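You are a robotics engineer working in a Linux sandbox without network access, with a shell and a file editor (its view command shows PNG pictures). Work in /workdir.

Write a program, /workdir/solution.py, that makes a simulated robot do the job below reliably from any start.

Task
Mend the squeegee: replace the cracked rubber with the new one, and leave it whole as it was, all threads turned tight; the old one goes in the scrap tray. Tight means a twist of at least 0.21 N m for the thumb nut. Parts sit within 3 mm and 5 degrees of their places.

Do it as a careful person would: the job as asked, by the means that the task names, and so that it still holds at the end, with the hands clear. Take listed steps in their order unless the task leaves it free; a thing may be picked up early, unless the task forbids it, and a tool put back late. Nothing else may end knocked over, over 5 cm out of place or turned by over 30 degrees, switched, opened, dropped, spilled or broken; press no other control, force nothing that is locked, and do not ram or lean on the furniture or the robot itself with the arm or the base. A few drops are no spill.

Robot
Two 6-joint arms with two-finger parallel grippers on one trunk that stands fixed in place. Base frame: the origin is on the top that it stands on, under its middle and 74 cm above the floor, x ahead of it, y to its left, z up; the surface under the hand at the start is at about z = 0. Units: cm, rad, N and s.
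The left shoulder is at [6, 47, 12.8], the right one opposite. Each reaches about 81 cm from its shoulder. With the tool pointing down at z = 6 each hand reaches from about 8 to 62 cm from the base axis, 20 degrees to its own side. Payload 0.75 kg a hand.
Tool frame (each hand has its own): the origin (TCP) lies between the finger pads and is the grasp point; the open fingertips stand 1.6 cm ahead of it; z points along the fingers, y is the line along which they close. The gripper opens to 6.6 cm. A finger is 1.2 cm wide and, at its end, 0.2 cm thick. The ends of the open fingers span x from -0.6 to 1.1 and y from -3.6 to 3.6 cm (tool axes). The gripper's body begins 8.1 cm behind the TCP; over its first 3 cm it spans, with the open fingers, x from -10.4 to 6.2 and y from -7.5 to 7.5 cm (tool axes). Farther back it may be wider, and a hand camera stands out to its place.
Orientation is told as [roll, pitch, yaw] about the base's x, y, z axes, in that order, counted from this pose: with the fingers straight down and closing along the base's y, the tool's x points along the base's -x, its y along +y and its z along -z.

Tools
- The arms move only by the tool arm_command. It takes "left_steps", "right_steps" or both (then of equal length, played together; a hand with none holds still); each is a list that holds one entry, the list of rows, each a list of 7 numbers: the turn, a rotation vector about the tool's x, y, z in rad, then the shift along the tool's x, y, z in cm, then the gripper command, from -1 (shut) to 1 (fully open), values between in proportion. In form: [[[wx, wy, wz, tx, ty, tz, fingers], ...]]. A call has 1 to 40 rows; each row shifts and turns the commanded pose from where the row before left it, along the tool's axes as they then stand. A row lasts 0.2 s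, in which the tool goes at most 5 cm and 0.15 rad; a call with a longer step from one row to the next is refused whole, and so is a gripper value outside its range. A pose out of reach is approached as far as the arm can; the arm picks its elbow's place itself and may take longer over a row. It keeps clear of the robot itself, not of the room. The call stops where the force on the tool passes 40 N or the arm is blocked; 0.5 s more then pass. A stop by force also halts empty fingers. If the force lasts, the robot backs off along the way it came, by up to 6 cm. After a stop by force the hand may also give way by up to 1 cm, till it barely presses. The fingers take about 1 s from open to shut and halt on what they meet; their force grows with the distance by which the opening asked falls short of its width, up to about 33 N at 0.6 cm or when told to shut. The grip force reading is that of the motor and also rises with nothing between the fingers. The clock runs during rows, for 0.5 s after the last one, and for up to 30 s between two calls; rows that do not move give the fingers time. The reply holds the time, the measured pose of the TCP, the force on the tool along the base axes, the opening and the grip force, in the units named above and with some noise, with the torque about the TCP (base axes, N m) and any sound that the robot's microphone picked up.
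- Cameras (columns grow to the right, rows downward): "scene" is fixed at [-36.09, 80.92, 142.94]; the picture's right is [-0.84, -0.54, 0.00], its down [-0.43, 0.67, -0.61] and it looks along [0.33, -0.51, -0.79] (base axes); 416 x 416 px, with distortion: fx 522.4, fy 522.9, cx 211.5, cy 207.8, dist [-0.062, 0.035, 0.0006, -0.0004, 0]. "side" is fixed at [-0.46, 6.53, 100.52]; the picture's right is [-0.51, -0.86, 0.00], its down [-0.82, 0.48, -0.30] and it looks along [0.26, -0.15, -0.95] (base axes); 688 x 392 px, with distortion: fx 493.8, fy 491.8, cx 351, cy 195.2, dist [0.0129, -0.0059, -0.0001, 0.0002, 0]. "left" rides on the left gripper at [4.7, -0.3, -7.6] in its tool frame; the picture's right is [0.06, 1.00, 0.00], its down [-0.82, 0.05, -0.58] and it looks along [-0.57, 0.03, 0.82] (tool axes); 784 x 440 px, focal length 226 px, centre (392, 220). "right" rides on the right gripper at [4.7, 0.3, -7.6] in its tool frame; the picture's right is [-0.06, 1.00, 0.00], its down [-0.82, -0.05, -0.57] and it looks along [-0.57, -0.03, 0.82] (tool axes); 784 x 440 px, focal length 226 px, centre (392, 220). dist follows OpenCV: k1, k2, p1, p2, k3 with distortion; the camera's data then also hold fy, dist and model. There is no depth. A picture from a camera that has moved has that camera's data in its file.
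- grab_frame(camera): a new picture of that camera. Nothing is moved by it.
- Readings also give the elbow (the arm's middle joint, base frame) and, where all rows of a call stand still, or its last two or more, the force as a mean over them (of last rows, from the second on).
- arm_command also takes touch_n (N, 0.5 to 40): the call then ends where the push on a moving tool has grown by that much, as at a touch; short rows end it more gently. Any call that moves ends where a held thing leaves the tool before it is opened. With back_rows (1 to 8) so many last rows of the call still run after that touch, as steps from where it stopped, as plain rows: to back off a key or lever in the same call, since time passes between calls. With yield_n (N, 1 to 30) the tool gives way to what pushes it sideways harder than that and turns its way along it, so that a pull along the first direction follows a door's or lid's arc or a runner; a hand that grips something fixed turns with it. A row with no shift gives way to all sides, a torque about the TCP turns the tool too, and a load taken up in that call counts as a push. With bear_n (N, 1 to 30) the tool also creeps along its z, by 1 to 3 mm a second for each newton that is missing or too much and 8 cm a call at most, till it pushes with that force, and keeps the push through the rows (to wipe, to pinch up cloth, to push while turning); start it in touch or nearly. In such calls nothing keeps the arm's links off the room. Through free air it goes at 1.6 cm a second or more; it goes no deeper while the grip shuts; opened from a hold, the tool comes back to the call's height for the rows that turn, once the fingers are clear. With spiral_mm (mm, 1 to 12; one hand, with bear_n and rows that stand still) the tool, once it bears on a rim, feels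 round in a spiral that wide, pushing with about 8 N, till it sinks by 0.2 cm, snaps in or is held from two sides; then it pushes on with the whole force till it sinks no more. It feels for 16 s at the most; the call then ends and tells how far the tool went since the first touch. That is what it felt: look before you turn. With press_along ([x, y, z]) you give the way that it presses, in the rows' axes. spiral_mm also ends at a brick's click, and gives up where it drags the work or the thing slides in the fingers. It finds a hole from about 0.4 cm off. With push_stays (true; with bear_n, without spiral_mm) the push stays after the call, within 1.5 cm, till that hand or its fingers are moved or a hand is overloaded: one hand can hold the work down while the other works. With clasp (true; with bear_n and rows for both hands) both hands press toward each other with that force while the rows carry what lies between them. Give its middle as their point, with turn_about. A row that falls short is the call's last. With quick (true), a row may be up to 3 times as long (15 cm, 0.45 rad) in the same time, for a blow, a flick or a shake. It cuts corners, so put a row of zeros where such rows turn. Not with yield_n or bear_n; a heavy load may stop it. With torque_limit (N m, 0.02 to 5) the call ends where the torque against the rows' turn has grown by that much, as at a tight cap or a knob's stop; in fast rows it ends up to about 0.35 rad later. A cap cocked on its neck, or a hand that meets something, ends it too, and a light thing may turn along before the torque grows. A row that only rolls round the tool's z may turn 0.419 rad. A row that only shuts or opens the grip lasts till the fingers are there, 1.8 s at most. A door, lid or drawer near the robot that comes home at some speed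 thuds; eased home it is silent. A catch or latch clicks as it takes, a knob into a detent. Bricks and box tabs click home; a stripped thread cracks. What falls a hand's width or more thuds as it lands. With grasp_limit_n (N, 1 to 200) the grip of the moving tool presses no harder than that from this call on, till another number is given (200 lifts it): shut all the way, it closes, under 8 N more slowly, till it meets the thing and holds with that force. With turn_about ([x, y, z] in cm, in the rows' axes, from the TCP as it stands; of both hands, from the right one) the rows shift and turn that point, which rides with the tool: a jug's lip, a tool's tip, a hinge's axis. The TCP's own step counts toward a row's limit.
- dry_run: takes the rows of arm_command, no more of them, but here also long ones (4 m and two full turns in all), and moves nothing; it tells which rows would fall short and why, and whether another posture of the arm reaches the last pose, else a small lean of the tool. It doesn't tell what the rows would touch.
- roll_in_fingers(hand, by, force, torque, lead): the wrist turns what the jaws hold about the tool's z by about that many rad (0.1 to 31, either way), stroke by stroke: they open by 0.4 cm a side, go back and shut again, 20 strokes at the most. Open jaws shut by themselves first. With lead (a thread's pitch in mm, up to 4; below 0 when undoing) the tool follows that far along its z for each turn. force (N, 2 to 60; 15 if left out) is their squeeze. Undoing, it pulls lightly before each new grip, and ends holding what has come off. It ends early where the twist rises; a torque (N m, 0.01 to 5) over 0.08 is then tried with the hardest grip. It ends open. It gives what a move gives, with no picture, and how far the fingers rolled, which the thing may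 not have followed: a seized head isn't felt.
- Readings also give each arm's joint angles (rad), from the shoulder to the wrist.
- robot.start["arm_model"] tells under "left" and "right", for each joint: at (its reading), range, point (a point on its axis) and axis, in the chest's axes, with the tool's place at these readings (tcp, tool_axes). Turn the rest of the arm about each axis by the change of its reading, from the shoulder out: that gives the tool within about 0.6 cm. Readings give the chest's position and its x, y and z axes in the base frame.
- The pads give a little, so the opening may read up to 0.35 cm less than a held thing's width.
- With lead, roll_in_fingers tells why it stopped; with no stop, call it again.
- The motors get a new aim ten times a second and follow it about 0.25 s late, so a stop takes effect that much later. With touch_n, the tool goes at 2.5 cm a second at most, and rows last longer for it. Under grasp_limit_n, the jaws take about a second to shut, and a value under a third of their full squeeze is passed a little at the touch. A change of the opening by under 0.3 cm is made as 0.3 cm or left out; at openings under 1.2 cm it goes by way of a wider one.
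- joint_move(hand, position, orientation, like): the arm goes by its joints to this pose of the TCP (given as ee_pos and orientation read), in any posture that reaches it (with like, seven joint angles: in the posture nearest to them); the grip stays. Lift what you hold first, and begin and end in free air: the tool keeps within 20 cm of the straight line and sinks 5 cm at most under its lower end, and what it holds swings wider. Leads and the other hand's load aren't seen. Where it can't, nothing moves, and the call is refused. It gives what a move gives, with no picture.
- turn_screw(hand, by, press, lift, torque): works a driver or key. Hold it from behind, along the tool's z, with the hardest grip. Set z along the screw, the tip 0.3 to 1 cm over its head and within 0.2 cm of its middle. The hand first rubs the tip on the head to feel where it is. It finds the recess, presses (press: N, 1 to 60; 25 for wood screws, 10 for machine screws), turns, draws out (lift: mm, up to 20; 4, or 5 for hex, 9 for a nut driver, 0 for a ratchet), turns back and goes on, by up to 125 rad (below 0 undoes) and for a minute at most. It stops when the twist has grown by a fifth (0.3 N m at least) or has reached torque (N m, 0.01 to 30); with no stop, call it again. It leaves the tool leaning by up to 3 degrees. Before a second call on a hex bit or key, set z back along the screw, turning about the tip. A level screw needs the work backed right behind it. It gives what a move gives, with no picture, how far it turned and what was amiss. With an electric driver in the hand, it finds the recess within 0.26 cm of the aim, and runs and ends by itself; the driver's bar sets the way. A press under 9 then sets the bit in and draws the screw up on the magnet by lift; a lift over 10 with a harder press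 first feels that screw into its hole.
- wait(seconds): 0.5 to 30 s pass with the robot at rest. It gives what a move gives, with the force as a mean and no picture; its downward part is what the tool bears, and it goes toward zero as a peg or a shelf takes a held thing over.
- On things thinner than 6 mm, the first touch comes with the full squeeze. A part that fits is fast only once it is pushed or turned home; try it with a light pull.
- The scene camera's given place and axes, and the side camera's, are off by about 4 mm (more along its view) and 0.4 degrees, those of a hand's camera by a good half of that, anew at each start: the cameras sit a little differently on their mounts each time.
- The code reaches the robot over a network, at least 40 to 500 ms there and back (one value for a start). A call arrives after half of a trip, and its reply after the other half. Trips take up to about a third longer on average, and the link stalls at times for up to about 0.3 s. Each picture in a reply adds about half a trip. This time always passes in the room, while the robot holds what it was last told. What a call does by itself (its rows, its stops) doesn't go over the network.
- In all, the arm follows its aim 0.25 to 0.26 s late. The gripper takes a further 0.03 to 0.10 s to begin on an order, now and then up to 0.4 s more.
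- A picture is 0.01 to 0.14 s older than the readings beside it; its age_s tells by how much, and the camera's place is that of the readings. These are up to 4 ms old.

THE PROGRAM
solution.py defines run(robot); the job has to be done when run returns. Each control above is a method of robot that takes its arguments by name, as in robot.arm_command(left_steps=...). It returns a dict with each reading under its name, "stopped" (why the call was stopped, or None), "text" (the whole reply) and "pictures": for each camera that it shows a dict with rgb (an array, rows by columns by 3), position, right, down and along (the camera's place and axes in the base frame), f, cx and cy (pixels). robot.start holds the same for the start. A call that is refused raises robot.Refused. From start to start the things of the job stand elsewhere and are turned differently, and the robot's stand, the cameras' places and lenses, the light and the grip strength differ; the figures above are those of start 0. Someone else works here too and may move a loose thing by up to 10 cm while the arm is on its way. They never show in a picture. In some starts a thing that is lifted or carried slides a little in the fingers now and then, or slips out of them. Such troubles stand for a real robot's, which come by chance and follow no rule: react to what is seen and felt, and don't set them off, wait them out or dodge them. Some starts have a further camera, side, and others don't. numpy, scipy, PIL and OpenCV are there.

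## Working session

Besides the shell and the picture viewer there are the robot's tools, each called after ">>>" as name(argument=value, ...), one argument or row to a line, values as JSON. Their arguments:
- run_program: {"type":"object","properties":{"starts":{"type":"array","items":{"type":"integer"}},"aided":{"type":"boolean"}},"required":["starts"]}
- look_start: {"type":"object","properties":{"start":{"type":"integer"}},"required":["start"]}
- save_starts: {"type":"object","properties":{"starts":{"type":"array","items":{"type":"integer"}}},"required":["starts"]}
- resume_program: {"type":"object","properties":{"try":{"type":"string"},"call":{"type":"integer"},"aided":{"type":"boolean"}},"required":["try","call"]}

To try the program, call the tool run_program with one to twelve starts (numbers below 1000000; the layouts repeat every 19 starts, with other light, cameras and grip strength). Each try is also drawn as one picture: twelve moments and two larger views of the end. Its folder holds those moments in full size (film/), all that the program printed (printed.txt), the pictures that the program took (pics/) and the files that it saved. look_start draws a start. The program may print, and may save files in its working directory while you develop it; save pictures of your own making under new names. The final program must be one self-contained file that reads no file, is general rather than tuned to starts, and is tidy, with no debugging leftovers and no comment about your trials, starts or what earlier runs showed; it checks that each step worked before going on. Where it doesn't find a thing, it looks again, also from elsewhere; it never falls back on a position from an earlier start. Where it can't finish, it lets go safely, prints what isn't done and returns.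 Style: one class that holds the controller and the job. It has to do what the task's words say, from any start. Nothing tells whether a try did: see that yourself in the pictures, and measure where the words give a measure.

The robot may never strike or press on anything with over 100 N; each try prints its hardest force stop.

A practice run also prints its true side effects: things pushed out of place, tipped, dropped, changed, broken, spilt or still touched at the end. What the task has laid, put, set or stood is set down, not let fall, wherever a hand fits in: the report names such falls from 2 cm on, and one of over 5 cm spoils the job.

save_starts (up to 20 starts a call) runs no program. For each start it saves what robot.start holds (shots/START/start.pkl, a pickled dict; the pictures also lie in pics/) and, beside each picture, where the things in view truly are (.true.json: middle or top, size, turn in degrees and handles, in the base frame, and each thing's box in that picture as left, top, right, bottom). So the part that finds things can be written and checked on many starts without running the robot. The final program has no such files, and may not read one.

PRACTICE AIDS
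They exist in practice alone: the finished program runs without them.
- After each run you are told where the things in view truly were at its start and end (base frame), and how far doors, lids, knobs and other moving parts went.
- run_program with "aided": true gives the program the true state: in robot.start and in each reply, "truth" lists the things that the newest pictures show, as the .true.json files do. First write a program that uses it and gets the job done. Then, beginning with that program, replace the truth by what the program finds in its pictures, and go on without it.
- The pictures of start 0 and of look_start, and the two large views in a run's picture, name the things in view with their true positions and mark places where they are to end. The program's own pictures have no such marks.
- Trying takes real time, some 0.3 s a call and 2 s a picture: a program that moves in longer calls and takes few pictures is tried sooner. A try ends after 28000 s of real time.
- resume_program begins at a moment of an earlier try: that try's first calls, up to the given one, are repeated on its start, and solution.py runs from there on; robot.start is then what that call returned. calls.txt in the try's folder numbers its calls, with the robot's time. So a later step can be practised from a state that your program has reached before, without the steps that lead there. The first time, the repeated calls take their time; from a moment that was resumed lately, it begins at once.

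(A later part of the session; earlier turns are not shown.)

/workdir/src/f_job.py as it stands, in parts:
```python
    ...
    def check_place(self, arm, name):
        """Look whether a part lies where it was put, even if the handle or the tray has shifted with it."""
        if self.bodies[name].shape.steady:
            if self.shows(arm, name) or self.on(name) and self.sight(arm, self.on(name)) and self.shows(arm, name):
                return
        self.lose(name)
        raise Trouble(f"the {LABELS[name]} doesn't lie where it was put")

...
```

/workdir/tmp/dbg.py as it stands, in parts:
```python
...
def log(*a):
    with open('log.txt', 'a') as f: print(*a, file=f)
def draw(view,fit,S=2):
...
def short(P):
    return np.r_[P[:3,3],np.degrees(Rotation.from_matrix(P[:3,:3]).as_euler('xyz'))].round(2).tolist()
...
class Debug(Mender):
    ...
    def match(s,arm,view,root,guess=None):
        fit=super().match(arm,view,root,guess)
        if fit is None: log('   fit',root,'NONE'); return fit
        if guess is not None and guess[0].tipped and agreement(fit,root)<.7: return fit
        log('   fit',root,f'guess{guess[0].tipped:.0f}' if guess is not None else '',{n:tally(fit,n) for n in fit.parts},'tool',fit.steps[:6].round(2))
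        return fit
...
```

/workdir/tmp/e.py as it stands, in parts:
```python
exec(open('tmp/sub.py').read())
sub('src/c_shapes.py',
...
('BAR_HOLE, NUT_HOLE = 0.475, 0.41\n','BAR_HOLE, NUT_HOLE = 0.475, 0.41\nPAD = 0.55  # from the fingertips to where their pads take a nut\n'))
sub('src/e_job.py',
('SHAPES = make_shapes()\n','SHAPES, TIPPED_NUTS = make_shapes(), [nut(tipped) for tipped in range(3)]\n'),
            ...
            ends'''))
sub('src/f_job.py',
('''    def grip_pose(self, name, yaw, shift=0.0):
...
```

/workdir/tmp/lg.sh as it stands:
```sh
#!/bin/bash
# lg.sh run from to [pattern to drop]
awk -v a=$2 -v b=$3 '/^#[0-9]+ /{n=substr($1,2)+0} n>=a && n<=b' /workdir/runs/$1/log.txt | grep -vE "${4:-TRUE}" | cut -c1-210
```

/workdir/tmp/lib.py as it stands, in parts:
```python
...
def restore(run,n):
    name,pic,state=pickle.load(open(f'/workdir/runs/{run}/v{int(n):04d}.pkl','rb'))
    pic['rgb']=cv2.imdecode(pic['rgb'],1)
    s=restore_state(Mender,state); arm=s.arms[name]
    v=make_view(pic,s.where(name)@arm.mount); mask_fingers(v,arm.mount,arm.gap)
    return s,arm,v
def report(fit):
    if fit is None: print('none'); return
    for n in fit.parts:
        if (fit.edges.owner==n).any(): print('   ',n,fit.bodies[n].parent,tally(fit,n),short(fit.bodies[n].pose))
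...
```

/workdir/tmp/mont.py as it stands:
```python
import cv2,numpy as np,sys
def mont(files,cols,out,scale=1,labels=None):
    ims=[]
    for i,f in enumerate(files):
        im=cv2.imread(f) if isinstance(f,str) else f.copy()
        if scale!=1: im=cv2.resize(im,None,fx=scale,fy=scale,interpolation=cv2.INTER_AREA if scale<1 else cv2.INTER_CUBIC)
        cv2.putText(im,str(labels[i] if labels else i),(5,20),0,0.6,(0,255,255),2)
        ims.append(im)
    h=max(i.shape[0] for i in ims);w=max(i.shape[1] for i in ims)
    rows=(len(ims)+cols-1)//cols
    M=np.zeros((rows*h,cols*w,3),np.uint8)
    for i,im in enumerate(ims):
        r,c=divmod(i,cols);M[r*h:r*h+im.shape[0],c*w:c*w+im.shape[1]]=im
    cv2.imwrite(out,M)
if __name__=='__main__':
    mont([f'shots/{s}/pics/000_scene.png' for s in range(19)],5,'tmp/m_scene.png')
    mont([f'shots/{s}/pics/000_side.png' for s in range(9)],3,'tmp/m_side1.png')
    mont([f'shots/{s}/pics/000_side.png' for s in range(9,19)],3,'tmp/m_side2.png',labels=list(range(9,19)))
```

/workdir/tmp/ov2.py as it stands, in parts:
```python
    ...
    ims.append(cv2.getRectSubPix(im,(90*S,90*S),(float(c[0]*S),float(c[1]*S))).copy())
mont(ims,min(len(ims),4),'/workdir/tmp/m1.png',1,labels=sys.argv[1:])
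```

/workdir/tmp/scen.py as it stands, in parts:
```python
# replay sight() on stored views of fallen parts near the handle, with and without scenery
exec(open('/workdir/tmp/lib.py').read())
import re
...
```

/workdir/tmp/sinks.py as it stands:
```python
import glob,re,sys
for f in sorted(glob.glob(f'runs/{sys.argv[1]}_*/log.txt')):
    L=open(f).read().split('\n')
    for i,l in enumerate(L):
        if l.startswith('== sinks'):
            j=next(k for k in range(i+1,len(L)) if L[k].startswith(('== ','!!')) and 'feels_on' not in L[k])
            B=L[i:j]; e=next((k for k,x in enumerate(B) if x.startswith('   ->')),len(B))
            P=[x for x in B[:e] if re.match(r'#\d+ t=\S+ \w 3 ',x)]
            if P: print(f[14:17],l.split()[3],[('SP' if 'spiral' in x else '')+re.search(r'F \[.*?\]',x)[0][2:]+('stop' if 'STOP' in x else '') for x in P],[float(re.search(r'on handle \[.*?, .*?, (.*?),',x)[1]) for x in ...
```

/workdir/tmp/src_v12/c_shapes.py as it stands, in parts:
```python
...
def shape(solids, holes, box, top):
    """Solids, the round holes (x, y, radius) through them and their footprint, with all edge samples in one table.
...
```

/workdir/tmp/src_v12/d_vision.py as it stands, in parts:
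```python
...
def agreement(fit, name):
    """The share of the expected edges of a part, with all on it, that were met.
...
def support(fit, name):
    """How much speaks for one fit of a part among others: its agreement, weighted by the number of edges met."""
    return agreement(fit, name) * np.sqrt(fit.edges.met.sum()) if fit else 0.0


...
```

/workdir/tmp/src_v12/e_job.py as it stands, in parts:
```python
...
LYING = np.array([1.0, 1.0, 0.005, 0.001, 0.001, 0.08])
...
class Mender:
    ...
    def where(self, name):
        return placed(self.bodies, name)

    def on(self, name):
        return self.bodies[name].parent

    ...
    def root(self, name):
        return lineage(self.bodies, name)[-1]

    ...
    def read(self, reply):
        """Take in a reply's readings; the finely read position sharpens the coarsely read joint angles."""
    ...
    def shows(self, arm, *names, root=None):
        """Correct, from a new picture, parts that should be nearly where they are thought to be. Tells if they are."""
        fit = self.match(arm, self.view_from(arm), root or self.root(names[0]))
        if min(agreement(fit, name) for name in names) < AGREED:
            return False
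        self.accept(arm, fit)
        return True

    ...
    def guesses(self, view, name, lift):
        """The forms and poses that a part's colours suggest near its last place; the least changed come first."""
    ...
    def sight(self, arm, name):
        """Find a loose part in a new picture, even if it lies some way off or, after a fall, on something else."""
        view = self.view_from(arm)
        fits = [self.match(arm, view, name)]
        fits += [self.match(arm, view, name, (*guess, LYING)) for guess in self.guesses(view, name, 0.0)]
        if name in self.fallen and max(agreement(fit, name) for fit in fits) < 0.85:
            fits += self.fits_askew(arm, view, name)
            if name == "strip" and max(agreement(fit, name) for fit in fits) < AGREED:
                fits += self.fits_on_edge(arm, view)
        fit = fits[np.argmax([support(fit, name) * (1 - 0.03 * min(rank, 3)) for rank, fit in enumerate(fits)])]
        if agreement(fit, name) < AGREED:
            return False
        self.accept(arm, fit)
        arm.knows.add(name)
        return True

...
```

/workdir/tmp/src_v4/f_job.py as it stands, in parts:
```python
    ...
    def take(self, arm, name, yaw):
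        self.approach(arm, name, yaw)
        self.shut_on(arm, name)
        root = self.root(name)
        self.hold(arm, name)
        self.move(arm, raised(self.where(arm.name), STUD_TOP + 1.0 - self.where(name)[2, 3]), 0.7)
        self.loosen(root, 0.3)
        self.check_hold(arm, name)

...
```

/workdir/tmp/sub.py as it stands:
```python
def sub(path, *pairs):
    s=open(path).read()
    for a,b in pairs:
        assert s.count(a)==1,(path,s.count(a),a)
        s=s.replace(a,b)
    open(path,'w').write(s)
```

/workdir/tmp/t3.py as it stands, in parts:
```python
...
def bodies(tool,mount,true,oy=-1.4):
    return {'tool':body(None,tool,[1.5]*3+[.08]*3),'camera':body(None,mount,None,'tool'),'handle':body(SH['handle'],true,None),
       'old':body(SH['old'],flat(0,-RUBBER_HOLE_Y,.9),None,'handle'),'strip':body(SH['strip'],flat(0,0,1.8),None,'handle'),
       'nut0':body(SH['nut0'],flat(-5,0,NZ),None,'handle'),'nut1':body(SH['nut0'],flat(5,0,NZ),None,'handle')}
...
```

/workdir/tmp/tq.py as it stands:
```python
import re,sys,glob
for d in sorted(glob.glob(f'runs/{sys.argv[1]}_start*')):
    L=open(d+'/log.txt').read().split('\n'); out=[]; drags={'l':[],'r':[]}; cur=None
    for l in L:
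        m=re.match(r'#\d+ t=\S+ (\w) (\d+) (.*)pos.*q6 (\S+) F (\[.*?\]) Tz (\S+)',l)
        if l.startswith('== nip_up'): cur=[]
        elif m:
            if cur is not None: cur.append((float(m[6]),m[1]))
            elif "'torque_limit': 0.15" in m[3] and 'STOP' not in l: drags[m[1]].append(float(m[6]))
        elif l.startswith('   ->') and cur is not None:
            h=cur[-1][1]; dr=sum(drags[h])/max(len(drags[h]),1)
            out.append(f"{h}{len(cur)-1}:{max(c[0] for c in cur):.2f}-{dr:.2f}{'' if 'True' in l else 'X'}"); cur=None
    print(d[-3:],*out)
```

```bash
cd /workdir && cat tmp/lib.py tmp/hang.py tmp/dbg.py; ls runs/059_start218 | head -5
```

```text
import glob,pickle,sys,json,time
for _f in sorted(glob.glob('/workdir/src/*.py')): pass
exec(compile(''.join(open(_f).read() for _f in sorted(glob.glob('/workdir/src/*.py'))+['/workdir/tmp/dbg.py']),'all','exec'))
sys.path.insert(0,'/workdir/tmp')
from mont import mont
def log(*a): print(*a)
def reading(r,h): return frame(r[h+'_ee_pos'],Rotation.from_euler('xyz',r[h+'_orientation']).as_matrix()@POINTING_DOWN)
def restore(run,n):
    name,pic,state=pickle.load(open(f'/workdir/runs/{run}/v{int(n):04d}.pkl','rb'))
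    pic['rgb']=cv2.imdecode(pic['rgb'],1)
    s=restore_state(Mender,state); arm=s.arms[name]
    v=make_view(pic,s.where(name)@arm.mount); mask_fingers(v,arm.mount,arm.gap)
    return s,arm,v
def report(fit):
    if fit is None: print('none'); return
    for n in fit.parts:
        if (fit.edges.owner==n).any(): print('   ',n,fit.bodies[n].parent,tally(fit,n),short(fit.bodies[n].pose))
def truths(st):
    T={}
    for f in glob.glob(f'/workdir/shots/{st}/pics/*.true.json'):
        for t in json.load(open(f))['things']: T[t['name']]=t
    return T
import sys,glob,re,pickle
sys.argv=sys.argv[:1]+sys.argv[1:]
exec(open('solution.py').read())
log=lambda *a:None
class R: pass
for f in sorted(sum([glob.glob(f'runs/{p}*/log.txt') for p in sys.argv[1:]],[])):
    L=open(f).read().split('\n'); out=[]
    for i,l in enumerate(L):
        m=re.match(r'#(\d+) grab (left|right)',l)
        if not m: continue
        n=int(m[1]); prev=[x for x in L[max(0,i-8):i] if x.startswith('#')][-2:]
        nxt=[x for x in L[i+1:i+14] if x.startswith('   fit')][:1]
        if len(prev)<2 or not nxt or not re.match(r'   fit (left|right)',nxt[0]) or ' 3  pos' not in prev[0]: continue
        z0,z1=[float(re.search(r'pos \[.*?, .*?, (.*?)\]',x)[1]) if 'pos' in x else None for x in prev]
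        if z0 is None or z1 is None or not 2.3<z0<4.3 or z1-z0<2.5: continue
        hand,pic,st=pickle.load(open(f.replace('log.txt',f'v{n:04d}.pkl'),'rb')); pic['rgb']=cv2.imdecode(pic['rgb'],1)
        r=R(); r.grab_frame=lambda camera:{'pictures':{camera:pic}}
        s=restore_state(Mender,st,r); arm=s.arms[hand]; name=s.held_by(arm)
        if name in NUTS or np.linalg.norm(s.where(name)[:2,3]-s.where('handle')[:2,3])>2.5: continue
        s.shows(arm,name)
        view=s.view_from(arm); a,b=(s.match(arm,view,'handle',g) for g in (None,(SHAPES['handle'],raised(s.where('handle'),z1-z0),ASKEW)))
        out.append(f"{name}:{agreement(a,'handle'):.2f}/{agreement(b,'handle'):.2f}@{placed(b.bodies,'handle')[2,3]:.1f}")
    print(f[5:17],*out)

import pickle, time, traceback
np.set_printoptions(precision=3, suppress=True, linewidth=200)
def log(*a):
    with open('log.txt', 'a') as f: print(*a, file=f)
def draw(view,fit,S=2):
    im=cv2.resize(np.clip(view.rgb,0,255).astype(np.uint8)[...,::-1],None,fx=S,fy=S,interpolation=cv2.INTER_CUBIC)
    m=cv2.resize(view.clear,None,fx=S,fy=S)<.5
    im[m]=im[m]*np.array([1,.7,.7])
    e=getattr(fit,'edges',None)
    if e is not None:
        for i,p in enumerate(e.pixel):
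            cv2.circle(im,(int((p[0]+.5)*S*16-8),int((p[1]+.5)*S*16-8)),20,(255,255,0) if e.met[i] else (255,0,255),-1,cv2.LINE_AA,4)
    return im
class Spy:
    def __init__(s, robot, n=0):
        s.robot=robot; s.start=robot.start; s.Refused=robot.Refused; s.n=n; s.last=robot.start; s.pic=None; s.truth=None
    def __getattr__(s, name):
        f=getattr(s.robot,name)
        def call(**k):
            s.n+=1
            r=f(**k)
            if name=='grab_frame':
                s.pic=r['pictures'][k['camera']]; s.truth=r.get('truth'); log(f'#{s.n} grab',k['camera']); return r
            if name=='dry_run': return r
            s.last=r
            h='left' if ('left_steps' in k or k.get('hand')=='left') else 'right'
            o={a:b for a,b in k.items() if not a.endswith('_steps')}
            extra=[l for l in r['text'].split('\n') if not l.startswith(('time','left','right','chest'))]
            log(f'#{s.n} t={r["time"]} {h[0]}',len(k[h+'_steps'][0]) if h+'_steps' in k else name,o or '','pos',r[h+'_ee_pos'],'q6',r[h+'_joint angles'][6],'F',r[h+'_contact_force'],'Tz',r[h+'_ft_torque'][2],'gap',r[h+'_finger_gap'],r[h+'_gripper_force'],'STOP' if r['stopped'] else '',r['stopped'] or '',extra or '')
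            return r
        return call
def short(P):
    return np.r_[P[:3,3],np.degrees(Rotation.from_matrix(P[:3,:3]).as_euler('xyz'))].round(2).tolist()
def tally(fit,n):
    e=fit.edges; own=e.owner==n
    return '+'.join(f'{e.met[own&(e.lengthwise==w)].sum()}/{(own&(e.lengthwise==w)).sum()}' for w in (True,False))
def state_of(s):
    d={k:v for k,v in vars(s).items() if k!='robot'}
    d['bodies']={n:Record(**{**vars(b),'shape':b.shape and ('form',b.shape.tipped)}) for n,b in s.bodies.items()}
    return pickle.dumps(d)
def restore_state(cls,data,robot=None):
    s=cls.__new__(cls); vars(s).update(pickle.loads(data)); s.robot=robot
    vars(s).setdefault('fallen',set()); vars(s).setdefault('board',None); vars(s).setdefault('vain_looks',0); vars(s).setdefault('failed_grips',[]); vars(s).setdefault('unchecked',['handle','tray'])
    if isinstance(s.failed_grips,list): s.failed_grips={n:list(s.failed_grips) if n=='strip' else [] for n in SHAPES}
    for a in s.arms.values(): vars(a).setdefault('knows',set(SHAPES))
    for n,b in s.bodies.items():
        vars(b).setdefault('rest',b.pose)
        if b.shape: tip=b.shape[1] if isinstance(b.shape,tuple) else 90*(int(b.shape)-1)
        if b.shape and n=='strip' and tip==90: b.shape=ON_EDGE
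        elif b.shape and tip: b.shape=toppled(SHAPES[n],tip)
        elif b.shape: b.shape=rubber(SHAPES[n].paint,min(s.arms[b.parent].gap+.05,5.5)) if n in ('old','new') and b.parent in HANDS else SHAPES[n]
    return s
class Debug(Mender):
    def view_from(s,arm):
        v=super().view_from(arm)
        pic=dict(s.robot.pic); pic['rgb']=cv2.imencode('.png',pic['rgb'],[cv2.IMWRITE_PNG_COMPRESSION,1])[1]
        pickle.dump((arm.name,pic,state_of(s)),open(f'v{s.robot.n:04d}.pkl','wb'))
        for t in s.robot.truth or []:
            if 'leaflet' not in t['name'] and 'centre' in t: log('      TRUE',t['name'],t.get('centre'),t.get('yaw'),t.get('tilt'),t.get('foot_top_z'))
        return v
    def match(s,arm,view,root,guess=None):
        fit=super().match(arm,view,root,guess)
        if fit is None: log('   fit',root,'NONE'); return fit
        if guess is not None and guess[0].tipped and agreement(fit,root)<.7: return fit
        log('   fit',root,f'guess{guess[0].tipped:.0f}' if guess is not None else '',{n:tally(fit,n) for n in fit.parts},'tool',fit.steps[:6].round(2))
        return fit
    def accept(s,arm,fit):
        super().accept(arm,fit)
        for n in fit.parts:
            if (fit.edges.owner==n).any():
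                b=s.bodies[n]
                log('      ',n+(f'~{b.shape.tipped:.0f}' if b.shape.tipped else ''),b.parent,short(b.pose),*(['on handle',short(inverse(s.where('handle'))@s.where(n))] if b.parent==arm.name and 'handle' in fit.parts else []))
    def move(s,arm,pose,*a,**k):
        super().move(arm,pose,*a,**k)
        m=untwist(inverse(pose)@s.where(arm.name))
        log('     to',pose[:3,3].round(2),'miss',(m[:3]*10).round(1),'mm',(m[3:]*1e3).round(0))
def _traced(name):
    f=getattr(Mender,name)
    def g(s,*a,**k):
        words=[getattr(x,'name',x) if not isinstance(x,(np.ndarray,list)) and not callable(x) else '..' for x in a]
        log(f'== {name}',*words,f'@{s.robot.n}')
        if name in ('find','turn_over','unscrew','take_off','deliver','screw_down','recover','inspect'): open(f's{s.robot.n:04d}.pkl','wb').write(state_of(s))
        try: r=f(s,*a,**k)
        except Trouble as e:
            if not getattr(e,'told',0): log('!! TROUBLE in',name,e); e.told=1
            raise
        if name in ('free_spot','tipping_spot'): log('   ->',short(r))
        if name=='plan': log('   ->',r[0].arm.name,round(heading(r[0].tool),2),'cost',round(r[0].start,1),round(r[0].end,1),r[1])
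        if name in ('sinks','feels_on','stroke_range','sight','comes_off','nip_up'): log('   ->',[getattr(x,'name',x) for x in r] if isinstance(r,tuple) else r)
        return r
    setattr(Debug,name,g)
for _n in ('push_clear','inspect','turn_over','tipping_spot','lose','find','unscrew','take_off','deliver','screw_down','recover','plan','free_spot','approach','set_down','peek','slip_on','stroke_range','sight','comes_off','nip_up','sinks','feels_on'): _traced(_n)
def run(robot):
    if RESUME: restore_state(Debug,open(RESUME[0],'rb').read(),Spy(robot,RESUME[1])).run()
    else: Debug(Spy(robot)).run()
calls.txt
film
film.png
log.txt
pics
```

```bash
cd /workdir && cat > tmp/flip.py <<'EOF'
import sys
exec(open('/workdir/tmp/lib.py').read())
s,arm,v=restore(sys.argv[1],sys.argv[2])
name='handle'
print('known',short(s.where(name)))
fits=[s.match(arm,v,name)]+[s.match(arm,v,name,(*g,LYING)) for g in s.guesses(v,name,0.0)]
ims=[]
for f in fits:
    report(f); print(agreement(f,name),support(f,name))
    ims.append(draw(v,f,1))
cv2.imwrite('/workdir/tmp/m1.png',np.vstack(ims))
EOF
python tmp/flip.py 059_start218 261
```

```text
known [20.1, -9.67, 0.0, -0.04, -0.06, -86.84]
    handle None 26/27+46/80 [20.23, -9.44, 0.0, -0.03, -0.06, -86.9]
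    new right 87/87+52/57 [-0.05, -0.01, 1.97, 179.78, 0.04, 0.13]
0.575 8.352357451642021
    handle None 26/27+49/80 [20.32, -9.39, -0.0, 0.01, -0.0, -87.07]
    new right 87/87+52/57 [-0.05, -0.01, 1.97, 179.78, 0.04, 0.14]
0.6125 8.960102538475773
    handle None 27/29+53/82 [27.82, -9.08, -0.0, -0.0, -0.01, 93.39]
    new right 87/87+52/57 [-0.05, -0.01, 1.97, 179.76, 0.04, 0.13]
0.6463414634146342 9.564980184247357
```

View /workdir/tmp/m1.png

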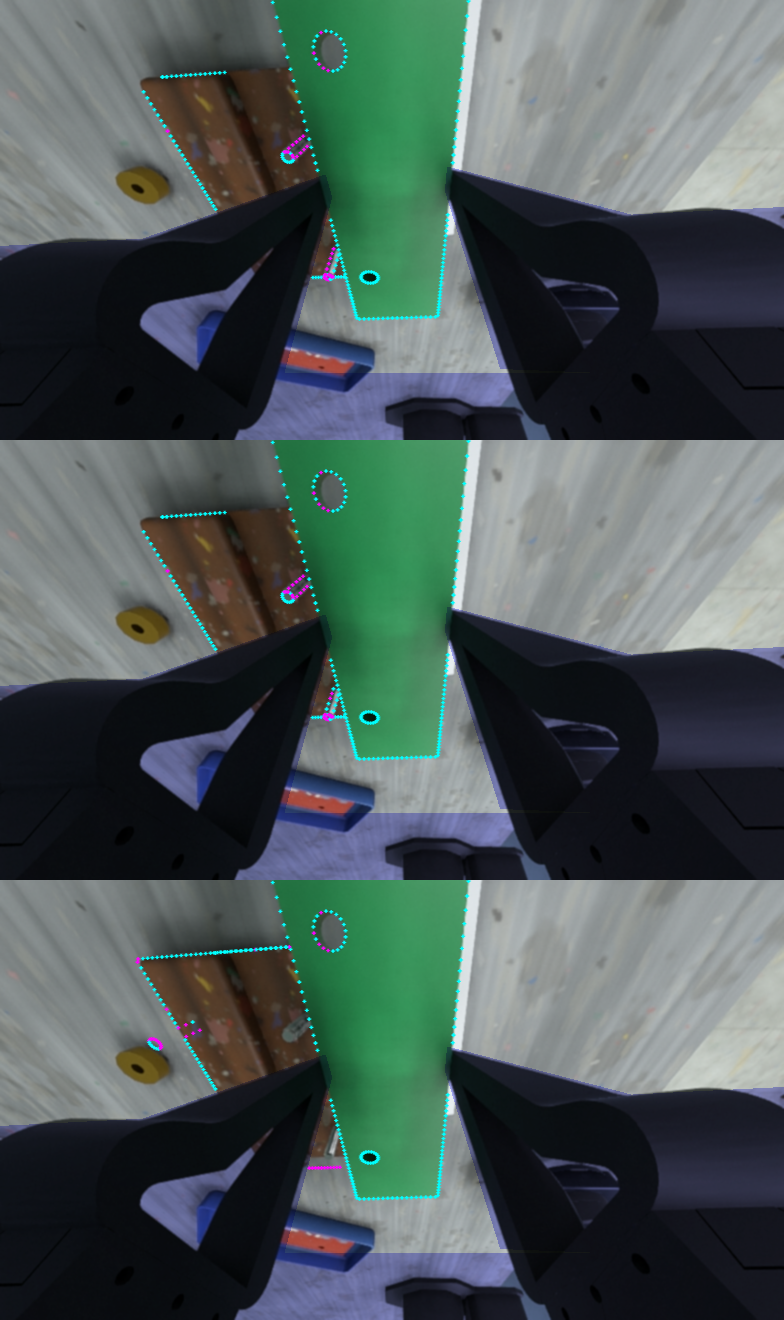

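```bash
cd /workdir && cat > tmp/flipstat.py <<'EOF'
import glob,re,sys,ast,numpy as np
def sup(t,name):
    d={k:[tuple(map(int,p.split('/'))) for p in v.split('+')] for k,v in t.items()}
    return d
rows={}
for f in sorted(sum([glob.glob(f'runs/{p}*/log.txt') for p in sys.argv[1:]],[])):
    L=open(f).read().split('\n')
    for i,l in enumerate(L):
        m=re.match(r'== sight (\w+) (handle|new|old) @(\d+)',l)
        if not m: continue
        name=m[2]; fits=[]; held=None
        for x in L[i+1:i+40]:
            if x.startswith('   ->'): break
            k=re.match(r'   fit (\w+) (guess\S*)? ?(\{.*\})',x)
            if k: fits.append(sup(ast.literal_eval(k[3]),name))
            k=re.match(r'       (\w+)\S* (left|right) ',x)
            if k: held=k[1]
        if len(fits)!=3: continue
        S=[]
        for d in fits:
            own=[v for k,v in d.items() if k!=held]
            g=[(sum(v[w][0] for v in own),sum(v[w][1] for v in own)) for w in (0,1)]
            a=min([x/n for x,n in g if n>=15],default=0)
            S.append(a*np.sqrt(sum(p[0] for v in d.values() for p in v)))
        key=(name,'held' if held else 'free',len([k for k in fits[0] if k!=held]))
        rows.setdefault(key,[]).append((round(S[2]/max(S[0],S[1],.01),2),f[5:17],m[3]))
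for k,v in sorted(rows.items()):
    r=np.array([x[0] for x in v]); print(k,len(v),np.percentile(r,[50,90,99,100]).round(2),sorted(x for x in v if .7<x[0]<1.6)[::-1][:6])
EOF
python tmp/flipstat.py 04 05
```

```text
('handle', 'free', 1) 13 [0.15 0.25 0.26 0.26] []
('handle', 'free', 2) 173 [0.7  1.35 1.96 2.61] [(np.float64(1.55), '059_start218', '483'), (np.float64(1.55), '059_start218', '338'), (np.float64(1.53), '059_start218', '698'), (np.float64(1.5), '059_start218', '563'), (np.float64(1.47), '059_start218', '663'), (np.float64(1.45), '059_start218', '459')]
('handle', 'free', 3) 70 [0.04 0.06 0.42 0.78] [(np.float64(0.78), '059_start218', '297')]
('handle', 'free', 4) 127 [0.08 0.17 0.2  0.23] []
('handle', 'free', 5) 372 [0.06 0.1  0.14 0.16] []
('handle', 'held', 1) 72 [0.63 0.78 0.96 1.07] [(np.float64(1.07), '059_start218', '260'), (np.float64(0.92), '045_start207', '357'), (np.float64(0.91), '057_start183', '283'), (np.float64(0.88), '059_start222', '266'), (np.float64(0.86), '052_start212', '311'), (np.float64(0.84), '058_start188', '265')]
('handle', 'held', 2) 68 [0.59 0.84 1.03 1.04] [(np.float64(1.04), '049_start201', '510'), (np.float64(1.02), '052_start208', '410'), (np.float64(0.96), '058_start197', '291'), (np.float64(0.95), '059_start216', '284'), (np.float64(0.84), '058_start188', '304'), (np.float64(0.84), '054_start174', '319')]
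('handle', 'held', 3) 60 [0.25 0.37 0.58 0.71] [(np.float64(0.71), '057_start183', '349')]
('handle', 'held', 4) 61 [0.16 0.27 0.56 0.58] []
('new', 'free', 1) 200 [0.42 2.3  2.9  4.43] []
('old', 'free', 1) 59 [0.19 0.36 2.06 4.26] []
```

```bash
cd /workdir && python tmp/sinks.py 059 | tail -20; python tmp/tq.py 059 | tail -14
```

```text
216 nut1 ['[-0.6, 2.3, 12.8]'] [4.22, 3.34] True ['[1.  0.8 0.7]']
217 nut0 ['[-0.4, 3.1, 5.2]'] [4.37, 3.36] True ['[0.6 0.7 0.8]']
220 new ['[0.9, 5.8, 8.5]', 'SP[3.1, 16.0, 6.8]'] [4.22, 3.55, 3.43] False []
220 new ['[-0.2, 2.2, 3.7]'] [4.31, 3.34] True ['[ 0.1 -0.8  4. ]']
221 nut0 ['[4.1, 4.0, 13.0]'] [4.14, 3.29] True ['[ 1.1 -0.7 -0.6]']
222 new ['[-2.0, -6.4, 27.5]', 'SP[-0.4, 0.3, 1.7]stop'] [4.37, 4.3, 0.96] True ['[ 1.4 -0.4  3.7]']
223 strip ['[0.5, 3.1, 12.1]', 'SP[-0.2, 3.0, 0.2]stop'] [4.41, 4.37, 1.86] True ['[0.8 0.7 6.9]']
223 nut1 ['[-0.4, -2.8, 21.4]', 'SP[0.9, 1.4, 1.1]stop'] [4.22, 4.27, 3.29] True ['[-1.7  1.5  4.5]']
224 nut0 ['[0.1, -1.4, 11.2]'] [4.38, 3.6] True ['[-0.   1.1  0.7]']
224 nut1 ['[-0.7, 1.0, 20.1]', 'SP[-0.2, 4.2, -1.2]stop'] [4.31, 4.4, 3.55] True ['[-1.3  1.5  4.4]']
226 strip ['[0.3, 2.6, 3.7]'] [4.32, 3.25] True ['[-0.8  0.8  5.7]']
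226 nut1 ['[1.4, 1.0, 7.8]'] [4.27, 3.55] True ['[-0.  -0.5 -1.8]']
227 nut1 ['[0.0, -2.7, 10.2]', 'SP[7.3, 10.8, 7.1]'] [4.32, 4.54, 4.25] False []
216 r12:0.55-0.07 r14:0.51-0.05 r10:0.38-0.05 r4:0.34-0.05
217 r13:0.57-0.04 r15:0.33-0.05 r3:0.30-0.05 r4:0.49-0.05
218
219 r16:0.31-0.01X r5:0.49-0.01 r12:0.43-0.03 r4:0.47-0.03 r9:0.28-0.03
220 l13:0.42-0.06 r8:0.31-0.03 r3:0.29-0.03 r8:0.48-0.03
221 r12:0.54-0.06 r16:0.52-0.06X r4:0.53-0.06 r6:0.37-0.06 r4:0.59-0.06
222 r10:0.42-0.06 r14:0.60-0.08 r7:0.35-0.08 r7:0.50-0.08
223 l9:0.42-0.07 l10:0.54-0.07 l4:0.53-0.07 l8:0.48-0.07
224 l9:0.54-0.03 l4:0.48-0.03 l9:0.42-0.03 l6:0.43-0.03
225 l7:0.39-0.06 r7:0.47-0.03 l8:0.46-0.06 r9:0.45-0.03
226 r12:0.47-0.05 r9:0.31-0.06 r3:0.37-0.06 r10:0.50-0.06
227 r8:0.55-0.06 r7:0.44-0.04 r4:0.26-0.04 r5:0.38-0.04
```

```bash
cd /workdir && python tmp/flip.py 049_start201 511; grep -n -A12 "sight .* handle @410" runs/052_start208/log.txt | cut -c1-200 | head -14;  grep -n -A9 "sight .* handle @291" runs/058_start197/log.txt | cut -c1-200 | head -14
```

```text
known [19.47, 2.75, -0.02, 0.07, 0.05, -110.12]
    handle None 22/22+40/45 [19.48, 2.8, -0.02, 0.06, 0.05, -110.01]
    new handle 29/58+41/42 [0.02, -1.4, 0.9, -0.02, 0.01, -0.18]
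    strip left 78/84+43/48 [0.01, 0.01, 1.85, 179.78, -0.1, -0.22]
0.6375 10.140058246874126
    handle None 22/22+40/45 [19.64, 2.89, -0.0, -0.0, 0.01, -109.94]
    new handle 28/57+42/43 [0.02, -1.39, 0.9, -0.02, 0.0, -0.15]
    strip left 78/84+43/48 [0.01, 0.01, 1.85, 179.79, -0.1, -0.22]
0.6329113924050633 10.06707197505498
    handle None 26/26+31/39 [23.42, 1.51, -0.0, -0.0, -0.0, 70.07]
    new handle 22/24+6/11 [0.03, -1.33, 0.9, -0.0, -0.01, -0.32]
    strip left 77/84+43/48 [0.01, 0.01, 1.85, 179.78, -0.1, -0.23]
0.74 10.595187586824501
1094:== sight right handle @410
1095-#411 grab right
1096-   fit handle  {'handle': '22/22+45/54', 'new': '28/28+21/45', 'strip': '64/64+24/28'} tool [-0.   -0.04 -0.12  0.    0.   -0.  ]
1097-   fit handle guess0 {'handle': '22/22+45/54', 'new': '28/28+21/44', 'strip': '64/64+24/28'} tool [ 0.02  0.02 -0.14  0.    0.   -0.  ]
1098-   fit handle guess0 {'handle': '26/26+30/37', 'new': '24/25+7/13', 'strip': '64/64+24/28'} tool [ 0.02  0.1  -0.4  -0.01  0.   -0.  ]
1099-       handle None [17.77, -14.56, -0.01, -0.09, -0.12, -25.63]
1100-       new handle [0.03, -1.21, 0.89, 0.02, -0.05, -0.12]
1101-       strip right [3.08, 0.02, 1.98, -179.39, 0.23, -179.62] on handle [-7.0, 3.84, 6.77, -0.64, -0.04, 0.07]
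1102-   -> True
1103-#412 t=666.8 r 7  pos [20.25, -15.68, 7.94] q6 1.628 F [-1.4, -1.2, -3.8] Tz 0.06 gap 2.41 32.7   
1104-     to [ 20.56 -15.87   8.7 ] miss [-0.  -1.4  4.5] mm [5. 2. 3.]
1105-#413 t=668.4 r 5  pos [20.31, -15.58, 6.89] q6 1.63 F [1.8, 2.8, -0.3] Tz 0.03 gap 2.41 33.1   
1106-     to [ 20.56 -15.87   7.09] miss [-0.2 -0.2 -1.1] mm [1. 0. 3.]
701:== sight right handle @291
702-#292 grab right
703-   fit handle  {'handle': '21/21+39/43', 'new': '28/49+38/41', 'strip': '66/81+40/48'} tool [ 0.   -0.01 -0.03 -0.    0.    0.  ]
704-   fit handle guess0 {'handle': '21/21+38/43', 'new': '30/50+36/41', 'strip': '66/81+40/48'} tool [ 0.02 -0.03 -0.05 -0.    0.    0.  ]
705-   fit handle guess0 {'handle': '26/26+33/38', 'new': '22/23+5/12', 'strip': '66/81+40/48'} tool [ 0.   -0.01 -0.12 -0.   -0.    0.  ]
706-       handle None [12.32, -3.32, -0.0, -0.11, -0.03, -102.2]
707-       new handle [0.01, -1.31, 0.89, 0.01, 0.06, 0.03]
708-       strip right [0.06, -0.01, 1.81, -179.71, 0.11, -0.08] on handle [4.13, 4.02, 6.54, 0.21, -0.39, 0.18]
709-   -> True
710-#293 t=514.8 r 6  pos [12.64, -3.65, 8.27] q6 0.072 F [0.2, -1.7, -1.1] Tz -0.04 gap 2.4 32.8   
```

View /workdir/tmp/m1.png

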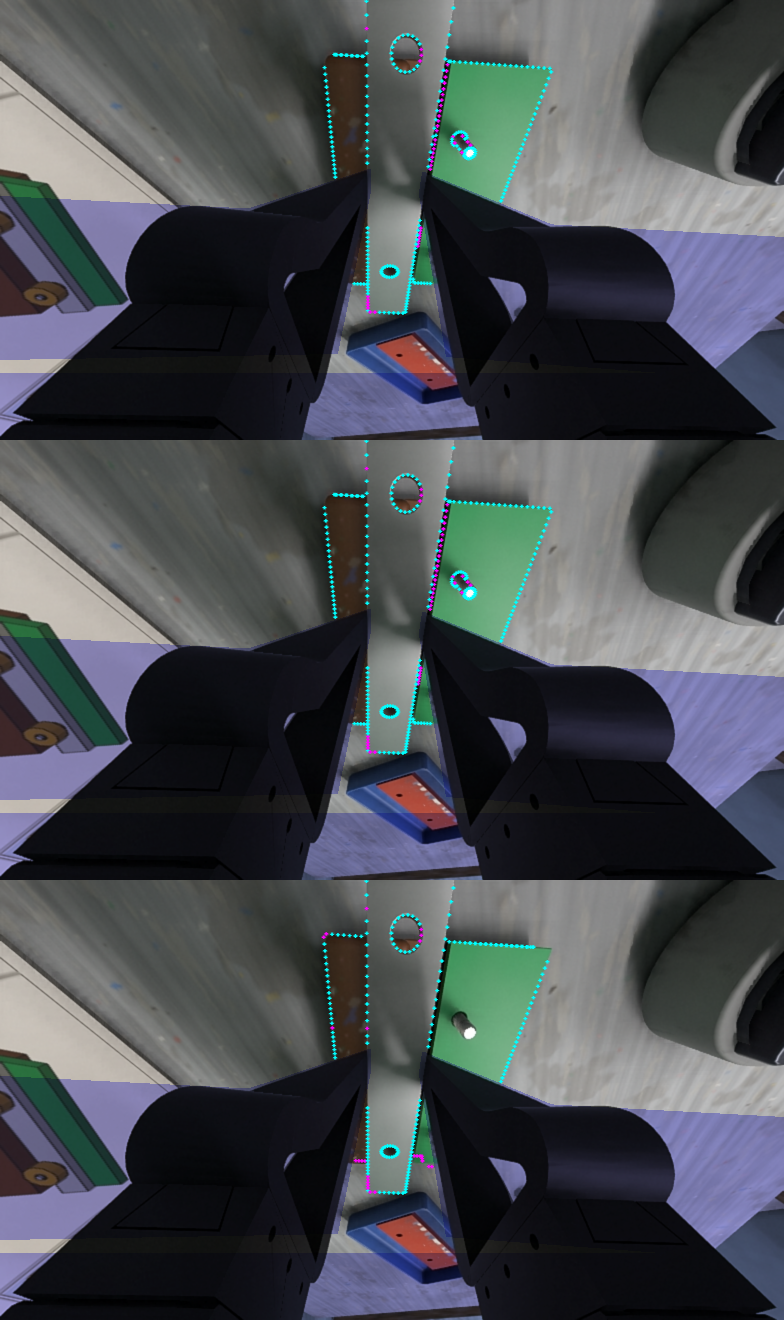

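```bash
cd /workdir && cat > tmp/placestat.py <<'EOF'
import glob,re,sys,ast,numpy as np
A={};H={}
for f in sorted(sum([glob.glob(f'runs/{p}*/log.txt') for p in sys.argv[1:]],[])):
    L=open(f).read().split('\n')
    for i,l in enumerate(L):
        m=re.match(r'== (slip_on|set_down) (\w+) (\w+).*@(\d+)',l)
        if not m: continue
        name=m[3]; j=i+1
        while j<len(L) and not re.match(r'== (find|turn_over|unscrew|take_off|deliver|screw_down|recover|inspect|approach|lose)',L[j]): j+=1
        B=L[i:j]
        if any('TROUBLE' in x for x in B): continue
        fits=[re.match(r'   fit (handle|tray)  (\{.*\})',x) for x in B]; fits=[x for x in fits if x]
        if not fits: continue
        d={k:[tuple(map(int,p.split('/'))) for p in v.split('+')] for k,v in ast.literal_eval(fits[-1][2]).items()}
        g=[(sum(v[w][0] for v in d.values()),sum(v[w][1] for v in d.values())) for w in (0,1)]
        a=min([x/n for x,n in g if n>=15],default=0)
        A.setdefault((name[:3],fits[-1][1]),[]).append((round(a,2),f[5:17],m[4]))
        if m[1]=='slip_on':
            tos=[re.match(r'     to .* miss \[\s*(\S+)\s+(\S+)\s+(\S+)\s*\] mm',x) for x in B]; tos=[x for x in tos if x]
            H.setdefault(name[:3],[]).append((-float(tos[-2][3]),f[5:17],m[4]))
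for k,v in A.items(): print(k,len(v),np.percentile([x[0] for x in v],[0,1,10,50]).round(2),sorted(v)[:4])
for k,v in H.items(): print(k,len(v),np.percentile([x[0] for x in v],[0,50,90,99,100]).round(2),sorted(v)[-5:])
EOF
python tmp/placestat.py 04 05
```

```text
('old', 'tray') 64 [0.96 0.97 0.97 0.98] [(0.96, '058_start188', '241'), (0.97, '042_start135', '280'), (0.97, '046_start157', '226'), (0.97, '046_start163', '261')]
('str', 'handle') 67 [0.53 0.54 0.62 0.76] [(0.53, '046_start154', '301'), (0.54, '058_start188', '300'), (0.54, '058_start192', '319'), (0.59, '057_start183', '313')]
('new', 'handle') 68 [0.01 0.05 0.74 0.82] [(0.01, '057_start185', '274'), (0.07, '059_start218', '256'), (0.73, '057_start184', '257'), (0.73, '057_start185', '325')]
('nut', 'handle') 119 [0.73 0.75 0.81 0.95] [(0.73, '057_start179', '474'), (0.75, '052_start208', '727'), (0.77, '046_start161', '418'), (0.77, '058_start194', '322')]
str 67 [-4.4   1.1   1.9   2.53  2.6 ] [(2.0, '046_start159', '294'), (2.0, '058_start188', '300'), (2.2, '058_start192', '319'), (2.5, '057_start178', '295'), (2.6, '058_start193', '330')]
new 68 [ 0.1   1.1   2.1   6.56 14.  ] [(2.3, '058_start194', '255'), (2.5, '046_start153', '260'), (2.8, '058_start198', '257'), (2.9, '052_start215', '284'), (14.0, '059_start218', '256')]
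nut 119 [-0.7   0.7   1.3   3.05  4.5 ] [(2.0, '057_start187', '338'), (2.1, '058_start195', '471'), (2.8, '059_start224', '480'), (3.1, '059_start224', '345'), (4.5, '052_start211', '1050')]
```

```bash
cd /workdir && tmp/lg.sh 057_start185 274 310 | cut -c1-190 | head -90
```

```text
#274 grab right
   fit right  {'new': '83/83+54/57'} tool [ 0.  0.  0. -0.  0. -0.]
       new right [-0.02, 0.01, 2.09, -179.71, -0.25, -179.75]
== slip_on right new @274
== peek right new handle .. @274
#275 grab right
#276 t=447.4 r 6  pos [29.6, -34.53, 8.66] q6 -0.342 F [0.0, -0.6, -1.7] Tz -0.02 gap 5.22 32.4   
     to [ 29.1  -34.43   8.7 ] miss [-0.1 -1.1 -0.8] mm [ 1.  2. -3.]
#277 t=453.4 r 27  pos [7.63, 6.04, 7.57] q6 2.789 F [-0.6, -9.6, -2.1] Tz -0.01 gap 5.22 31.9   
     to [6.6  5.53 8.94] miss [-2.4  3.2  9.5] mm [ -2. -25.   2.]
#278 grab right
   fit right  {'new': '81/84+52/57'} tool [ 0.  0.  0.  0. -0. -0.]
       new right [-0.06, 0.01, 2.07, -179.44, -0.39, -179.83]
== sight right handle @278
#279 grab right
   fit handle  {'handle': '25/25+71/105', 'new': '81/84+55/57'} tool [ 0.13  0.05 -0.06 -0.01  0.01 -0.01]
   fit handle guess0 {'handle': '25/25+72/104', 'new': '81/84+55/57'} tool [ 0.09 -0.11 -0.04 -0.    0.    0.  ]
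   fit handle guess0 {'handle': '0/26+36/73', 'new': '79/84+55/57'} tool [-0.   -0.01  0.    0.   -0.    0.  ]
       handle None [12.94, 3.61, 0.0, -0.31, -0.01, -67.62]
       new right [-0.06, 0.01, 2.07, -179.54, -0.4, -179.83] on handle [-3.96, -4.79, 5.95, 0.77, -0.91, -0.08]
   -> True
#280 t=455.9 r 6  pos [12.58, 3.68, 7.07] q6 2.686 F [1.5, 13.3, -0.5] Tz 0.01 gap 5.22 32.5   
     to [11.64  3.16  8.7 ] miss [-0.1  3.2 11.8] mm [  4. -30.  -1.]
#281 t=457.5 r 5  pos [12.5, 3.45, 6.18] q6 2.686 F [-1.4, -5.7, -3.9] Tz -0.02 gap 5.22 31.8   
     to [11.64  3.16  7.18] miss [-1.9  1.6  5.5] mm [ -2. -13.   0.]
#282 t=459.1 r 5  pos [12.46, 3.67, 6.59] q6 2.688 F [1.6, 12.2, 0.2] Tz 0.03 gap 5.22 32.3   
     to [11.64  3.16  7.18] miss [0.2 2.  1.4] mm [-9. -8. -2.]
#283 t=460.6 r 5  pos [12.29, 3.51, 6.64] q6 2.688 F [0.0, -2.9, -2.6] Tz 0.02 gap 5.22 32.0   
     to [11.64  3.16  7.18] miss [-0.6 -0.2  0.9] mm [-6. -0. -0.]
#284 grab right
   fit handle  {'handle': '24/25+7/9', 'new': '83/83+47/57'} tool [ 0.07 -0.04 -0.02 -0.    0.    0.  ]
       handle None [12.86, 3.59, 0.0, -0.32, -0.01, -67.65]
       new right [-0.02, 0.02, 2.07, -179.63, -0.2, -179.81] on handle [-0.01, -1.37, 5.04, 0.11, -0.26, -0.04]
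#285 t=462.4 r 5  pos [12.25, 3.46, 6.15] q6 2.688 F [1.1, 5.8, -0.7] Tz -0.01 gap 5.22 31.8   
     to [11.57  3.09  6.69] miss [ 0.  -0.1  0.6] mm [0. 2. 3.]
#286 grab right
   fit handle  {'handle': '23/24+7/9', 'new': '84/84+52/57'} tool [ 0.01 -0.01 -0.01 -0.   -0.   -0.  ]
       handle None [12.86, 3.58, 0.0, -0.32, -0.01, -67.7]
       new right [-0.05, 0.02, 2.08, -179.62, -0.3, -179.79] on handle [0.02, -1.43, 4.55, -0.01, 0.18, -0.12]
== sinks right new .. @286
#287 t=464.8 r 8  pos [12.4, 3.41, 5.94] q6 2.686 F [-0.1, -3.1, 0.8] Tz 0.01 gap 5.22 32.6   
     to [11.56  3.11  5.85] miss [-1.3  0.9 -5.8] mm [-7. -0. -2.]
#288 grab right
   fit handle  {'handle': '23/24+7/9', 'new': '83/84+49/57'} tool [-0.   -0.   -0.04 -0.   -0.   -0.  ]
       handle None [12.87, 3.59, 0.0, -0.32, -0.01, -67.69]
       new right [-0.05, 0.02, 2.07, -179.43, -0.18, -179.74] on handle [0.14, -1.31, 4.38, 0.64, -0.13, 0.05]
#289 t=480.8 r 3 {'bear_n': 4, 'spiral_mm': 4} pos [13.19, 2.96, 2.48] q6 2.686 F [6.3, 12.6, 7.0] Tz 0.05 gap 5.22 32.4   ['the right tool went since the first touch: [0.68, -0.62, -0.09]']
#290 grab right
   fit handle  {'handle': '15/17+39/50', 'new': '85/85+31/38'} tool [-0.   -0.    0.03 -0.   -0.   -0.  ]
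       handle None [13.89, 3.12, 0.0, -0.32, -0.01, -68.33]
       new right [0.07, 0.02, 1.95, -179.39, 1.41, -179.74] on handle [-0.14, -1.39, 0.99, 1.82, -0.55, 0.01]
   -> True
#291 t=482.6 r 5  pos [13.17, 2.94, 2.48] q6 2.69 F [4.6, 7.7, 6.3] Tz -0.01 gap 5.22 31.6   
     to [12.54  2.62  2.79] miss [-0.1 -0.2 -1.5] mm [-2.  1.  2.]
#292 t=483.5 r 2  pos [13.14, 2.93, 2.48] q6 2.691 F [6.1, 15.6, 8.8] Tz 0.05 gap 5.22 32.0   
#293 t=484.9 r 3  pos [12.52, 2.76, 2.39] q6 2.702 F [1.2, -0.5, 2.5] Tz 0.07 gap 6.44 0.9   
#294 t=487.1 r 8  pos [11.72, 2.37, 7.22] q6 2.705 F [-1.0, -2.6, -1.4] Tz -0.02 gap 6.41 0.1   
     to [11.81  2.34  8.7 ] miss [-0.4 -8.9 10.1] mm [ 21. -21.  -2.]
#295 grab right
   fit handle  {'handle': '0/25+4/61', 'new': '1/94+30/46'} tool [ 0.02  0.04  0.02  0.   -0.   -0.  ]
== lose new @295
!! TROUBLE in slip_on the new rubber doesn't lie where it was put
== recover @295
#296 t=488.8 r 5  pos [11.79, 2.23, 8.47] q6 2.714 F [1.0, 6.2, 2.5] Tz -0.06 gap 6.41 0.0   
     to [11.01  1.99  8.7 ] miss [-2.  -0.2 -2.3] mm [-5. -2.  2.]
== find new @296
#297 t=490.0 l 3  pos [29.94, 47.92, 24.14] q6 -0.005 F [-0.1, 1.9, -0.1] Tz -0.05 gap 6.61 0.1   
#298 t=495.3 r 23  pos [30.03, -48.05, 22.89] q6 0.026 F [1.0, 0.5, -5.0] Tz -0.01 gap 6.41 0.0   
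     to [ 29.85 -47.61  24.  ] miss [ 0.  -1.9  9.1] mm [-27.  24.  -1.]
#299 t=499.5 l 18  pos [11.73, 1.84, 12.58] q6 1.864 F [0.2, -0.2, 0.6] Tz 0.04 gap 6.61 0.0   
     to [11.21  2.05 13.  ] miss [-0.3  0.2  5.4] mm [ -6. -21.  -5.]
== sight left new @299
#300 grab left
   fit new  {'new': '116/120+58/82'} tool [-0.08 -0.26  0.8  -0.01 -0.    0.  ]
   fit new guess0 {'new': '116/120+58/82'} tool [-0.01 -0.2   0.8  -0.01 -0.    0.  ]
   fit new guess0 {'new': '116/120+42/82'} tool [-0.03 -0.21  0.79 -0.01 -0.    0.  ]
   fit new guess0 {'new': '116/120+59/82'} tool [-0.01  0.02  0.01 -0.   -0.   -0.  ]
   fit new guess0 {'new': '116/120+42/82'} tool [-0.01  0.02  0.01 -0.   -0.   -0.  ]
   fit new guess35 {'new': '116/120+59/82'} tool [-0.26 -0.04  0.   -0.   -0.   -0.  ]
   fit new guess-35 {'new': '116/120+59/82'} tool [ 0.25  0.09 -0.01  0.    0.    0.  ]
   fit new guess0 {'new': '116/120+59/82'} tool [ 0.01 -0.04 -0.01  0.    0.   -0.  ]
   fit new guess0 {'new': '116/120+42/82'} tool [ 0.01 -0.04 -0.01  0.    0.   -0.  ]
   fit new guess-35 {'new': '116/120+59/82'} tool [ 0.45  0.08 -0.02  0.    0.    0.01]
   fit new guess0 {'new': '116/120+59/82'} tool [ 0.09  0.01 -0.02  0.    0.    0.  ]
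   fit new guess0 {'new': '116/120+42/82'} tool [ 0.09  0.01 -0.02  0.    0.    0.  ]
   fit new guess35 {'new': '116/120+58/82'} tool [-0.55 -0.15 -0.02  0.   -0.   -0.01]
   fit new guess0 {'new': '116/120+58/82'} tool [ 0.16  0.12 -0.04  0.    0.    0.  ]
   fit new guess0 {'new': '116/120+42/82'} tool [ 0.16  0.12 -0.04  0.    0.    0.  ]
   fit new guess0 {'new': '116/120+59/82'} tool [-0.  0.  0. -0. -0.  0.]
       new None [11.67, 2.18, 0.01, 0.01, 0.03, -68.85]
```

```bash
cd /workdir && cp -r src tmp/src_v13 && python - <<'EOF'
exec(open('tmp/sub.py').read())
sub('src/e_job.py',
('''        fit = fits[np.argmax([support(fit, name) * (1 - 0.03 * min(rank, 3)) for rank, fit in enumerate(fits)])]
''','''        odds = 1 - 0.03 * np.minimum(np.arange(len(fits)), 3)
        if name == "handle":  # half hidden, it looks alike both ways round, so it takes much to turn it about
            odds[2:] = 0.5
        fit = fits[np.argmax(odds * [support(fit, name) for fit in fits])]
'''))
sub('src/f_job.py',
('''        if self.bodies[name].shape.steady:
            if self.shows(arm, name) or self.on(name) and self.sight(arm, self.on(name)) and self.shows(arm, name):
                return
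''','''        root = self.root(name)
        if self.bodies[name].shape.steady:
            if self.shows(arm, name, root) or root != name and self.sight(arm, root) and self.shows(arm, name, root):
                return
'''))
EOF
tmp/mk.sh d 059_start218 244; cat tmp/mk.sh; ls runs/059_start218/s0*.pkl | head -20
```

```text
#!/bin/bash
# mk.sh            -> clean solution ; mk.sh d [rundir call] -> with logging (and resume state)
cd /workdir
if [ "$1" = d ]; then
  cat src/*.py tmp/dbg.py > solution.py
  if [ -n "$2" ]; then printf "RESUME=('/workdir/runs/%s/s%04d.pkl',%d)\n" $2 $3 $3 >> solution.py; else echo "RESUME=None" >> solution.py; fi
else cat src/*.py > solution.py; fi
python -c "import ast;ast.parse(open('solution.py').read())"
runs/059_start218/s0004.pkl
runs/059_start218/s0009.pkl
runs/059_start218/s0015.pkl
runs/059_start218/s0020.pkl
runs/059_start218/s0108.pkl
runs/059_start218/s0190.pkl
runs/059_start218/s0214.pkl
runs/059_start218/s0244.pkl
runs/059_start218/s0279.pkl
runs/059_start218/s0298.pkl
runs/059_start218/s0308.pkl
runs/059_start218/s0368.pkl
runs/059_start218/s0426.pkl
runs/059_start218/s0484.pkl
runs/059_start218/s0542.pkl
runs/059_start218/s0600.pkl
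runs/059_start218/s0658.pkl
runs/059_start218/s0716.pkl
runs/059_start218/s0774.pkl
runs/059_start218/s0832.pkl
```

>>> resume_program(
  try="059_start218",
  call=244,
)

```text
start 218: the program ran to its end; ended at 1109 s after 357 calls; force stops 0; side effects: none; picture: runs/060_start218/film.png
truly, at the start (base frame, cm): squeegee handle middle [22.7, -9.4, 2.2], turned -86.0 degrees; new rubber middle [39.5, -5.2, 0.5], turned 129.0 degrees; clamp strip middle [19.5, -9.6, 2.2], turned -86.0 degrees; thumb nut middle [19.2, -4.6, 3.3], turned -86.0 degrees; thumb nut middle [19.8, -14.6, 3.3], turned -86.0 degrees; cracked rubber middle [18.1, -9.7, 1.4], turned -86.0 degrees; scrap top [29.7, 16.9, 0.4], turned 153.0 degrees; scrap tray middle [29.7, 16.9, 1.3], turned 153.0 degrees; squeegee leaflet middle [63.2, 18.4, 13.3], turned -94.0 degrees
truly, at the end (base frame, cm): squeegee handle middle [23.6, -9.7, 2.2], turned -94.0 degrees; new rubber middle [19.0, -9.3, 1.3], turned -94.0 degrees; clamp strip middle [20.2, -9.4, 2.2], turned -94.0 degrees; thumb nut middle [20.7, -4.5, 3.3], turned -132.0 degrees; thumb nut middle [20.0, -14.4, 3.3], turned -87.0 degrees; cracked rubber middle [29.5, 16.9, 0.9], turned -27.0 degrees; scrap top [29.7, 16.9, 0.4], turned 153.0 degrees; scrap tray middle [29.7, 16.9, 1.3], turned 153.0 degrees
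The squeegee is mended.
```

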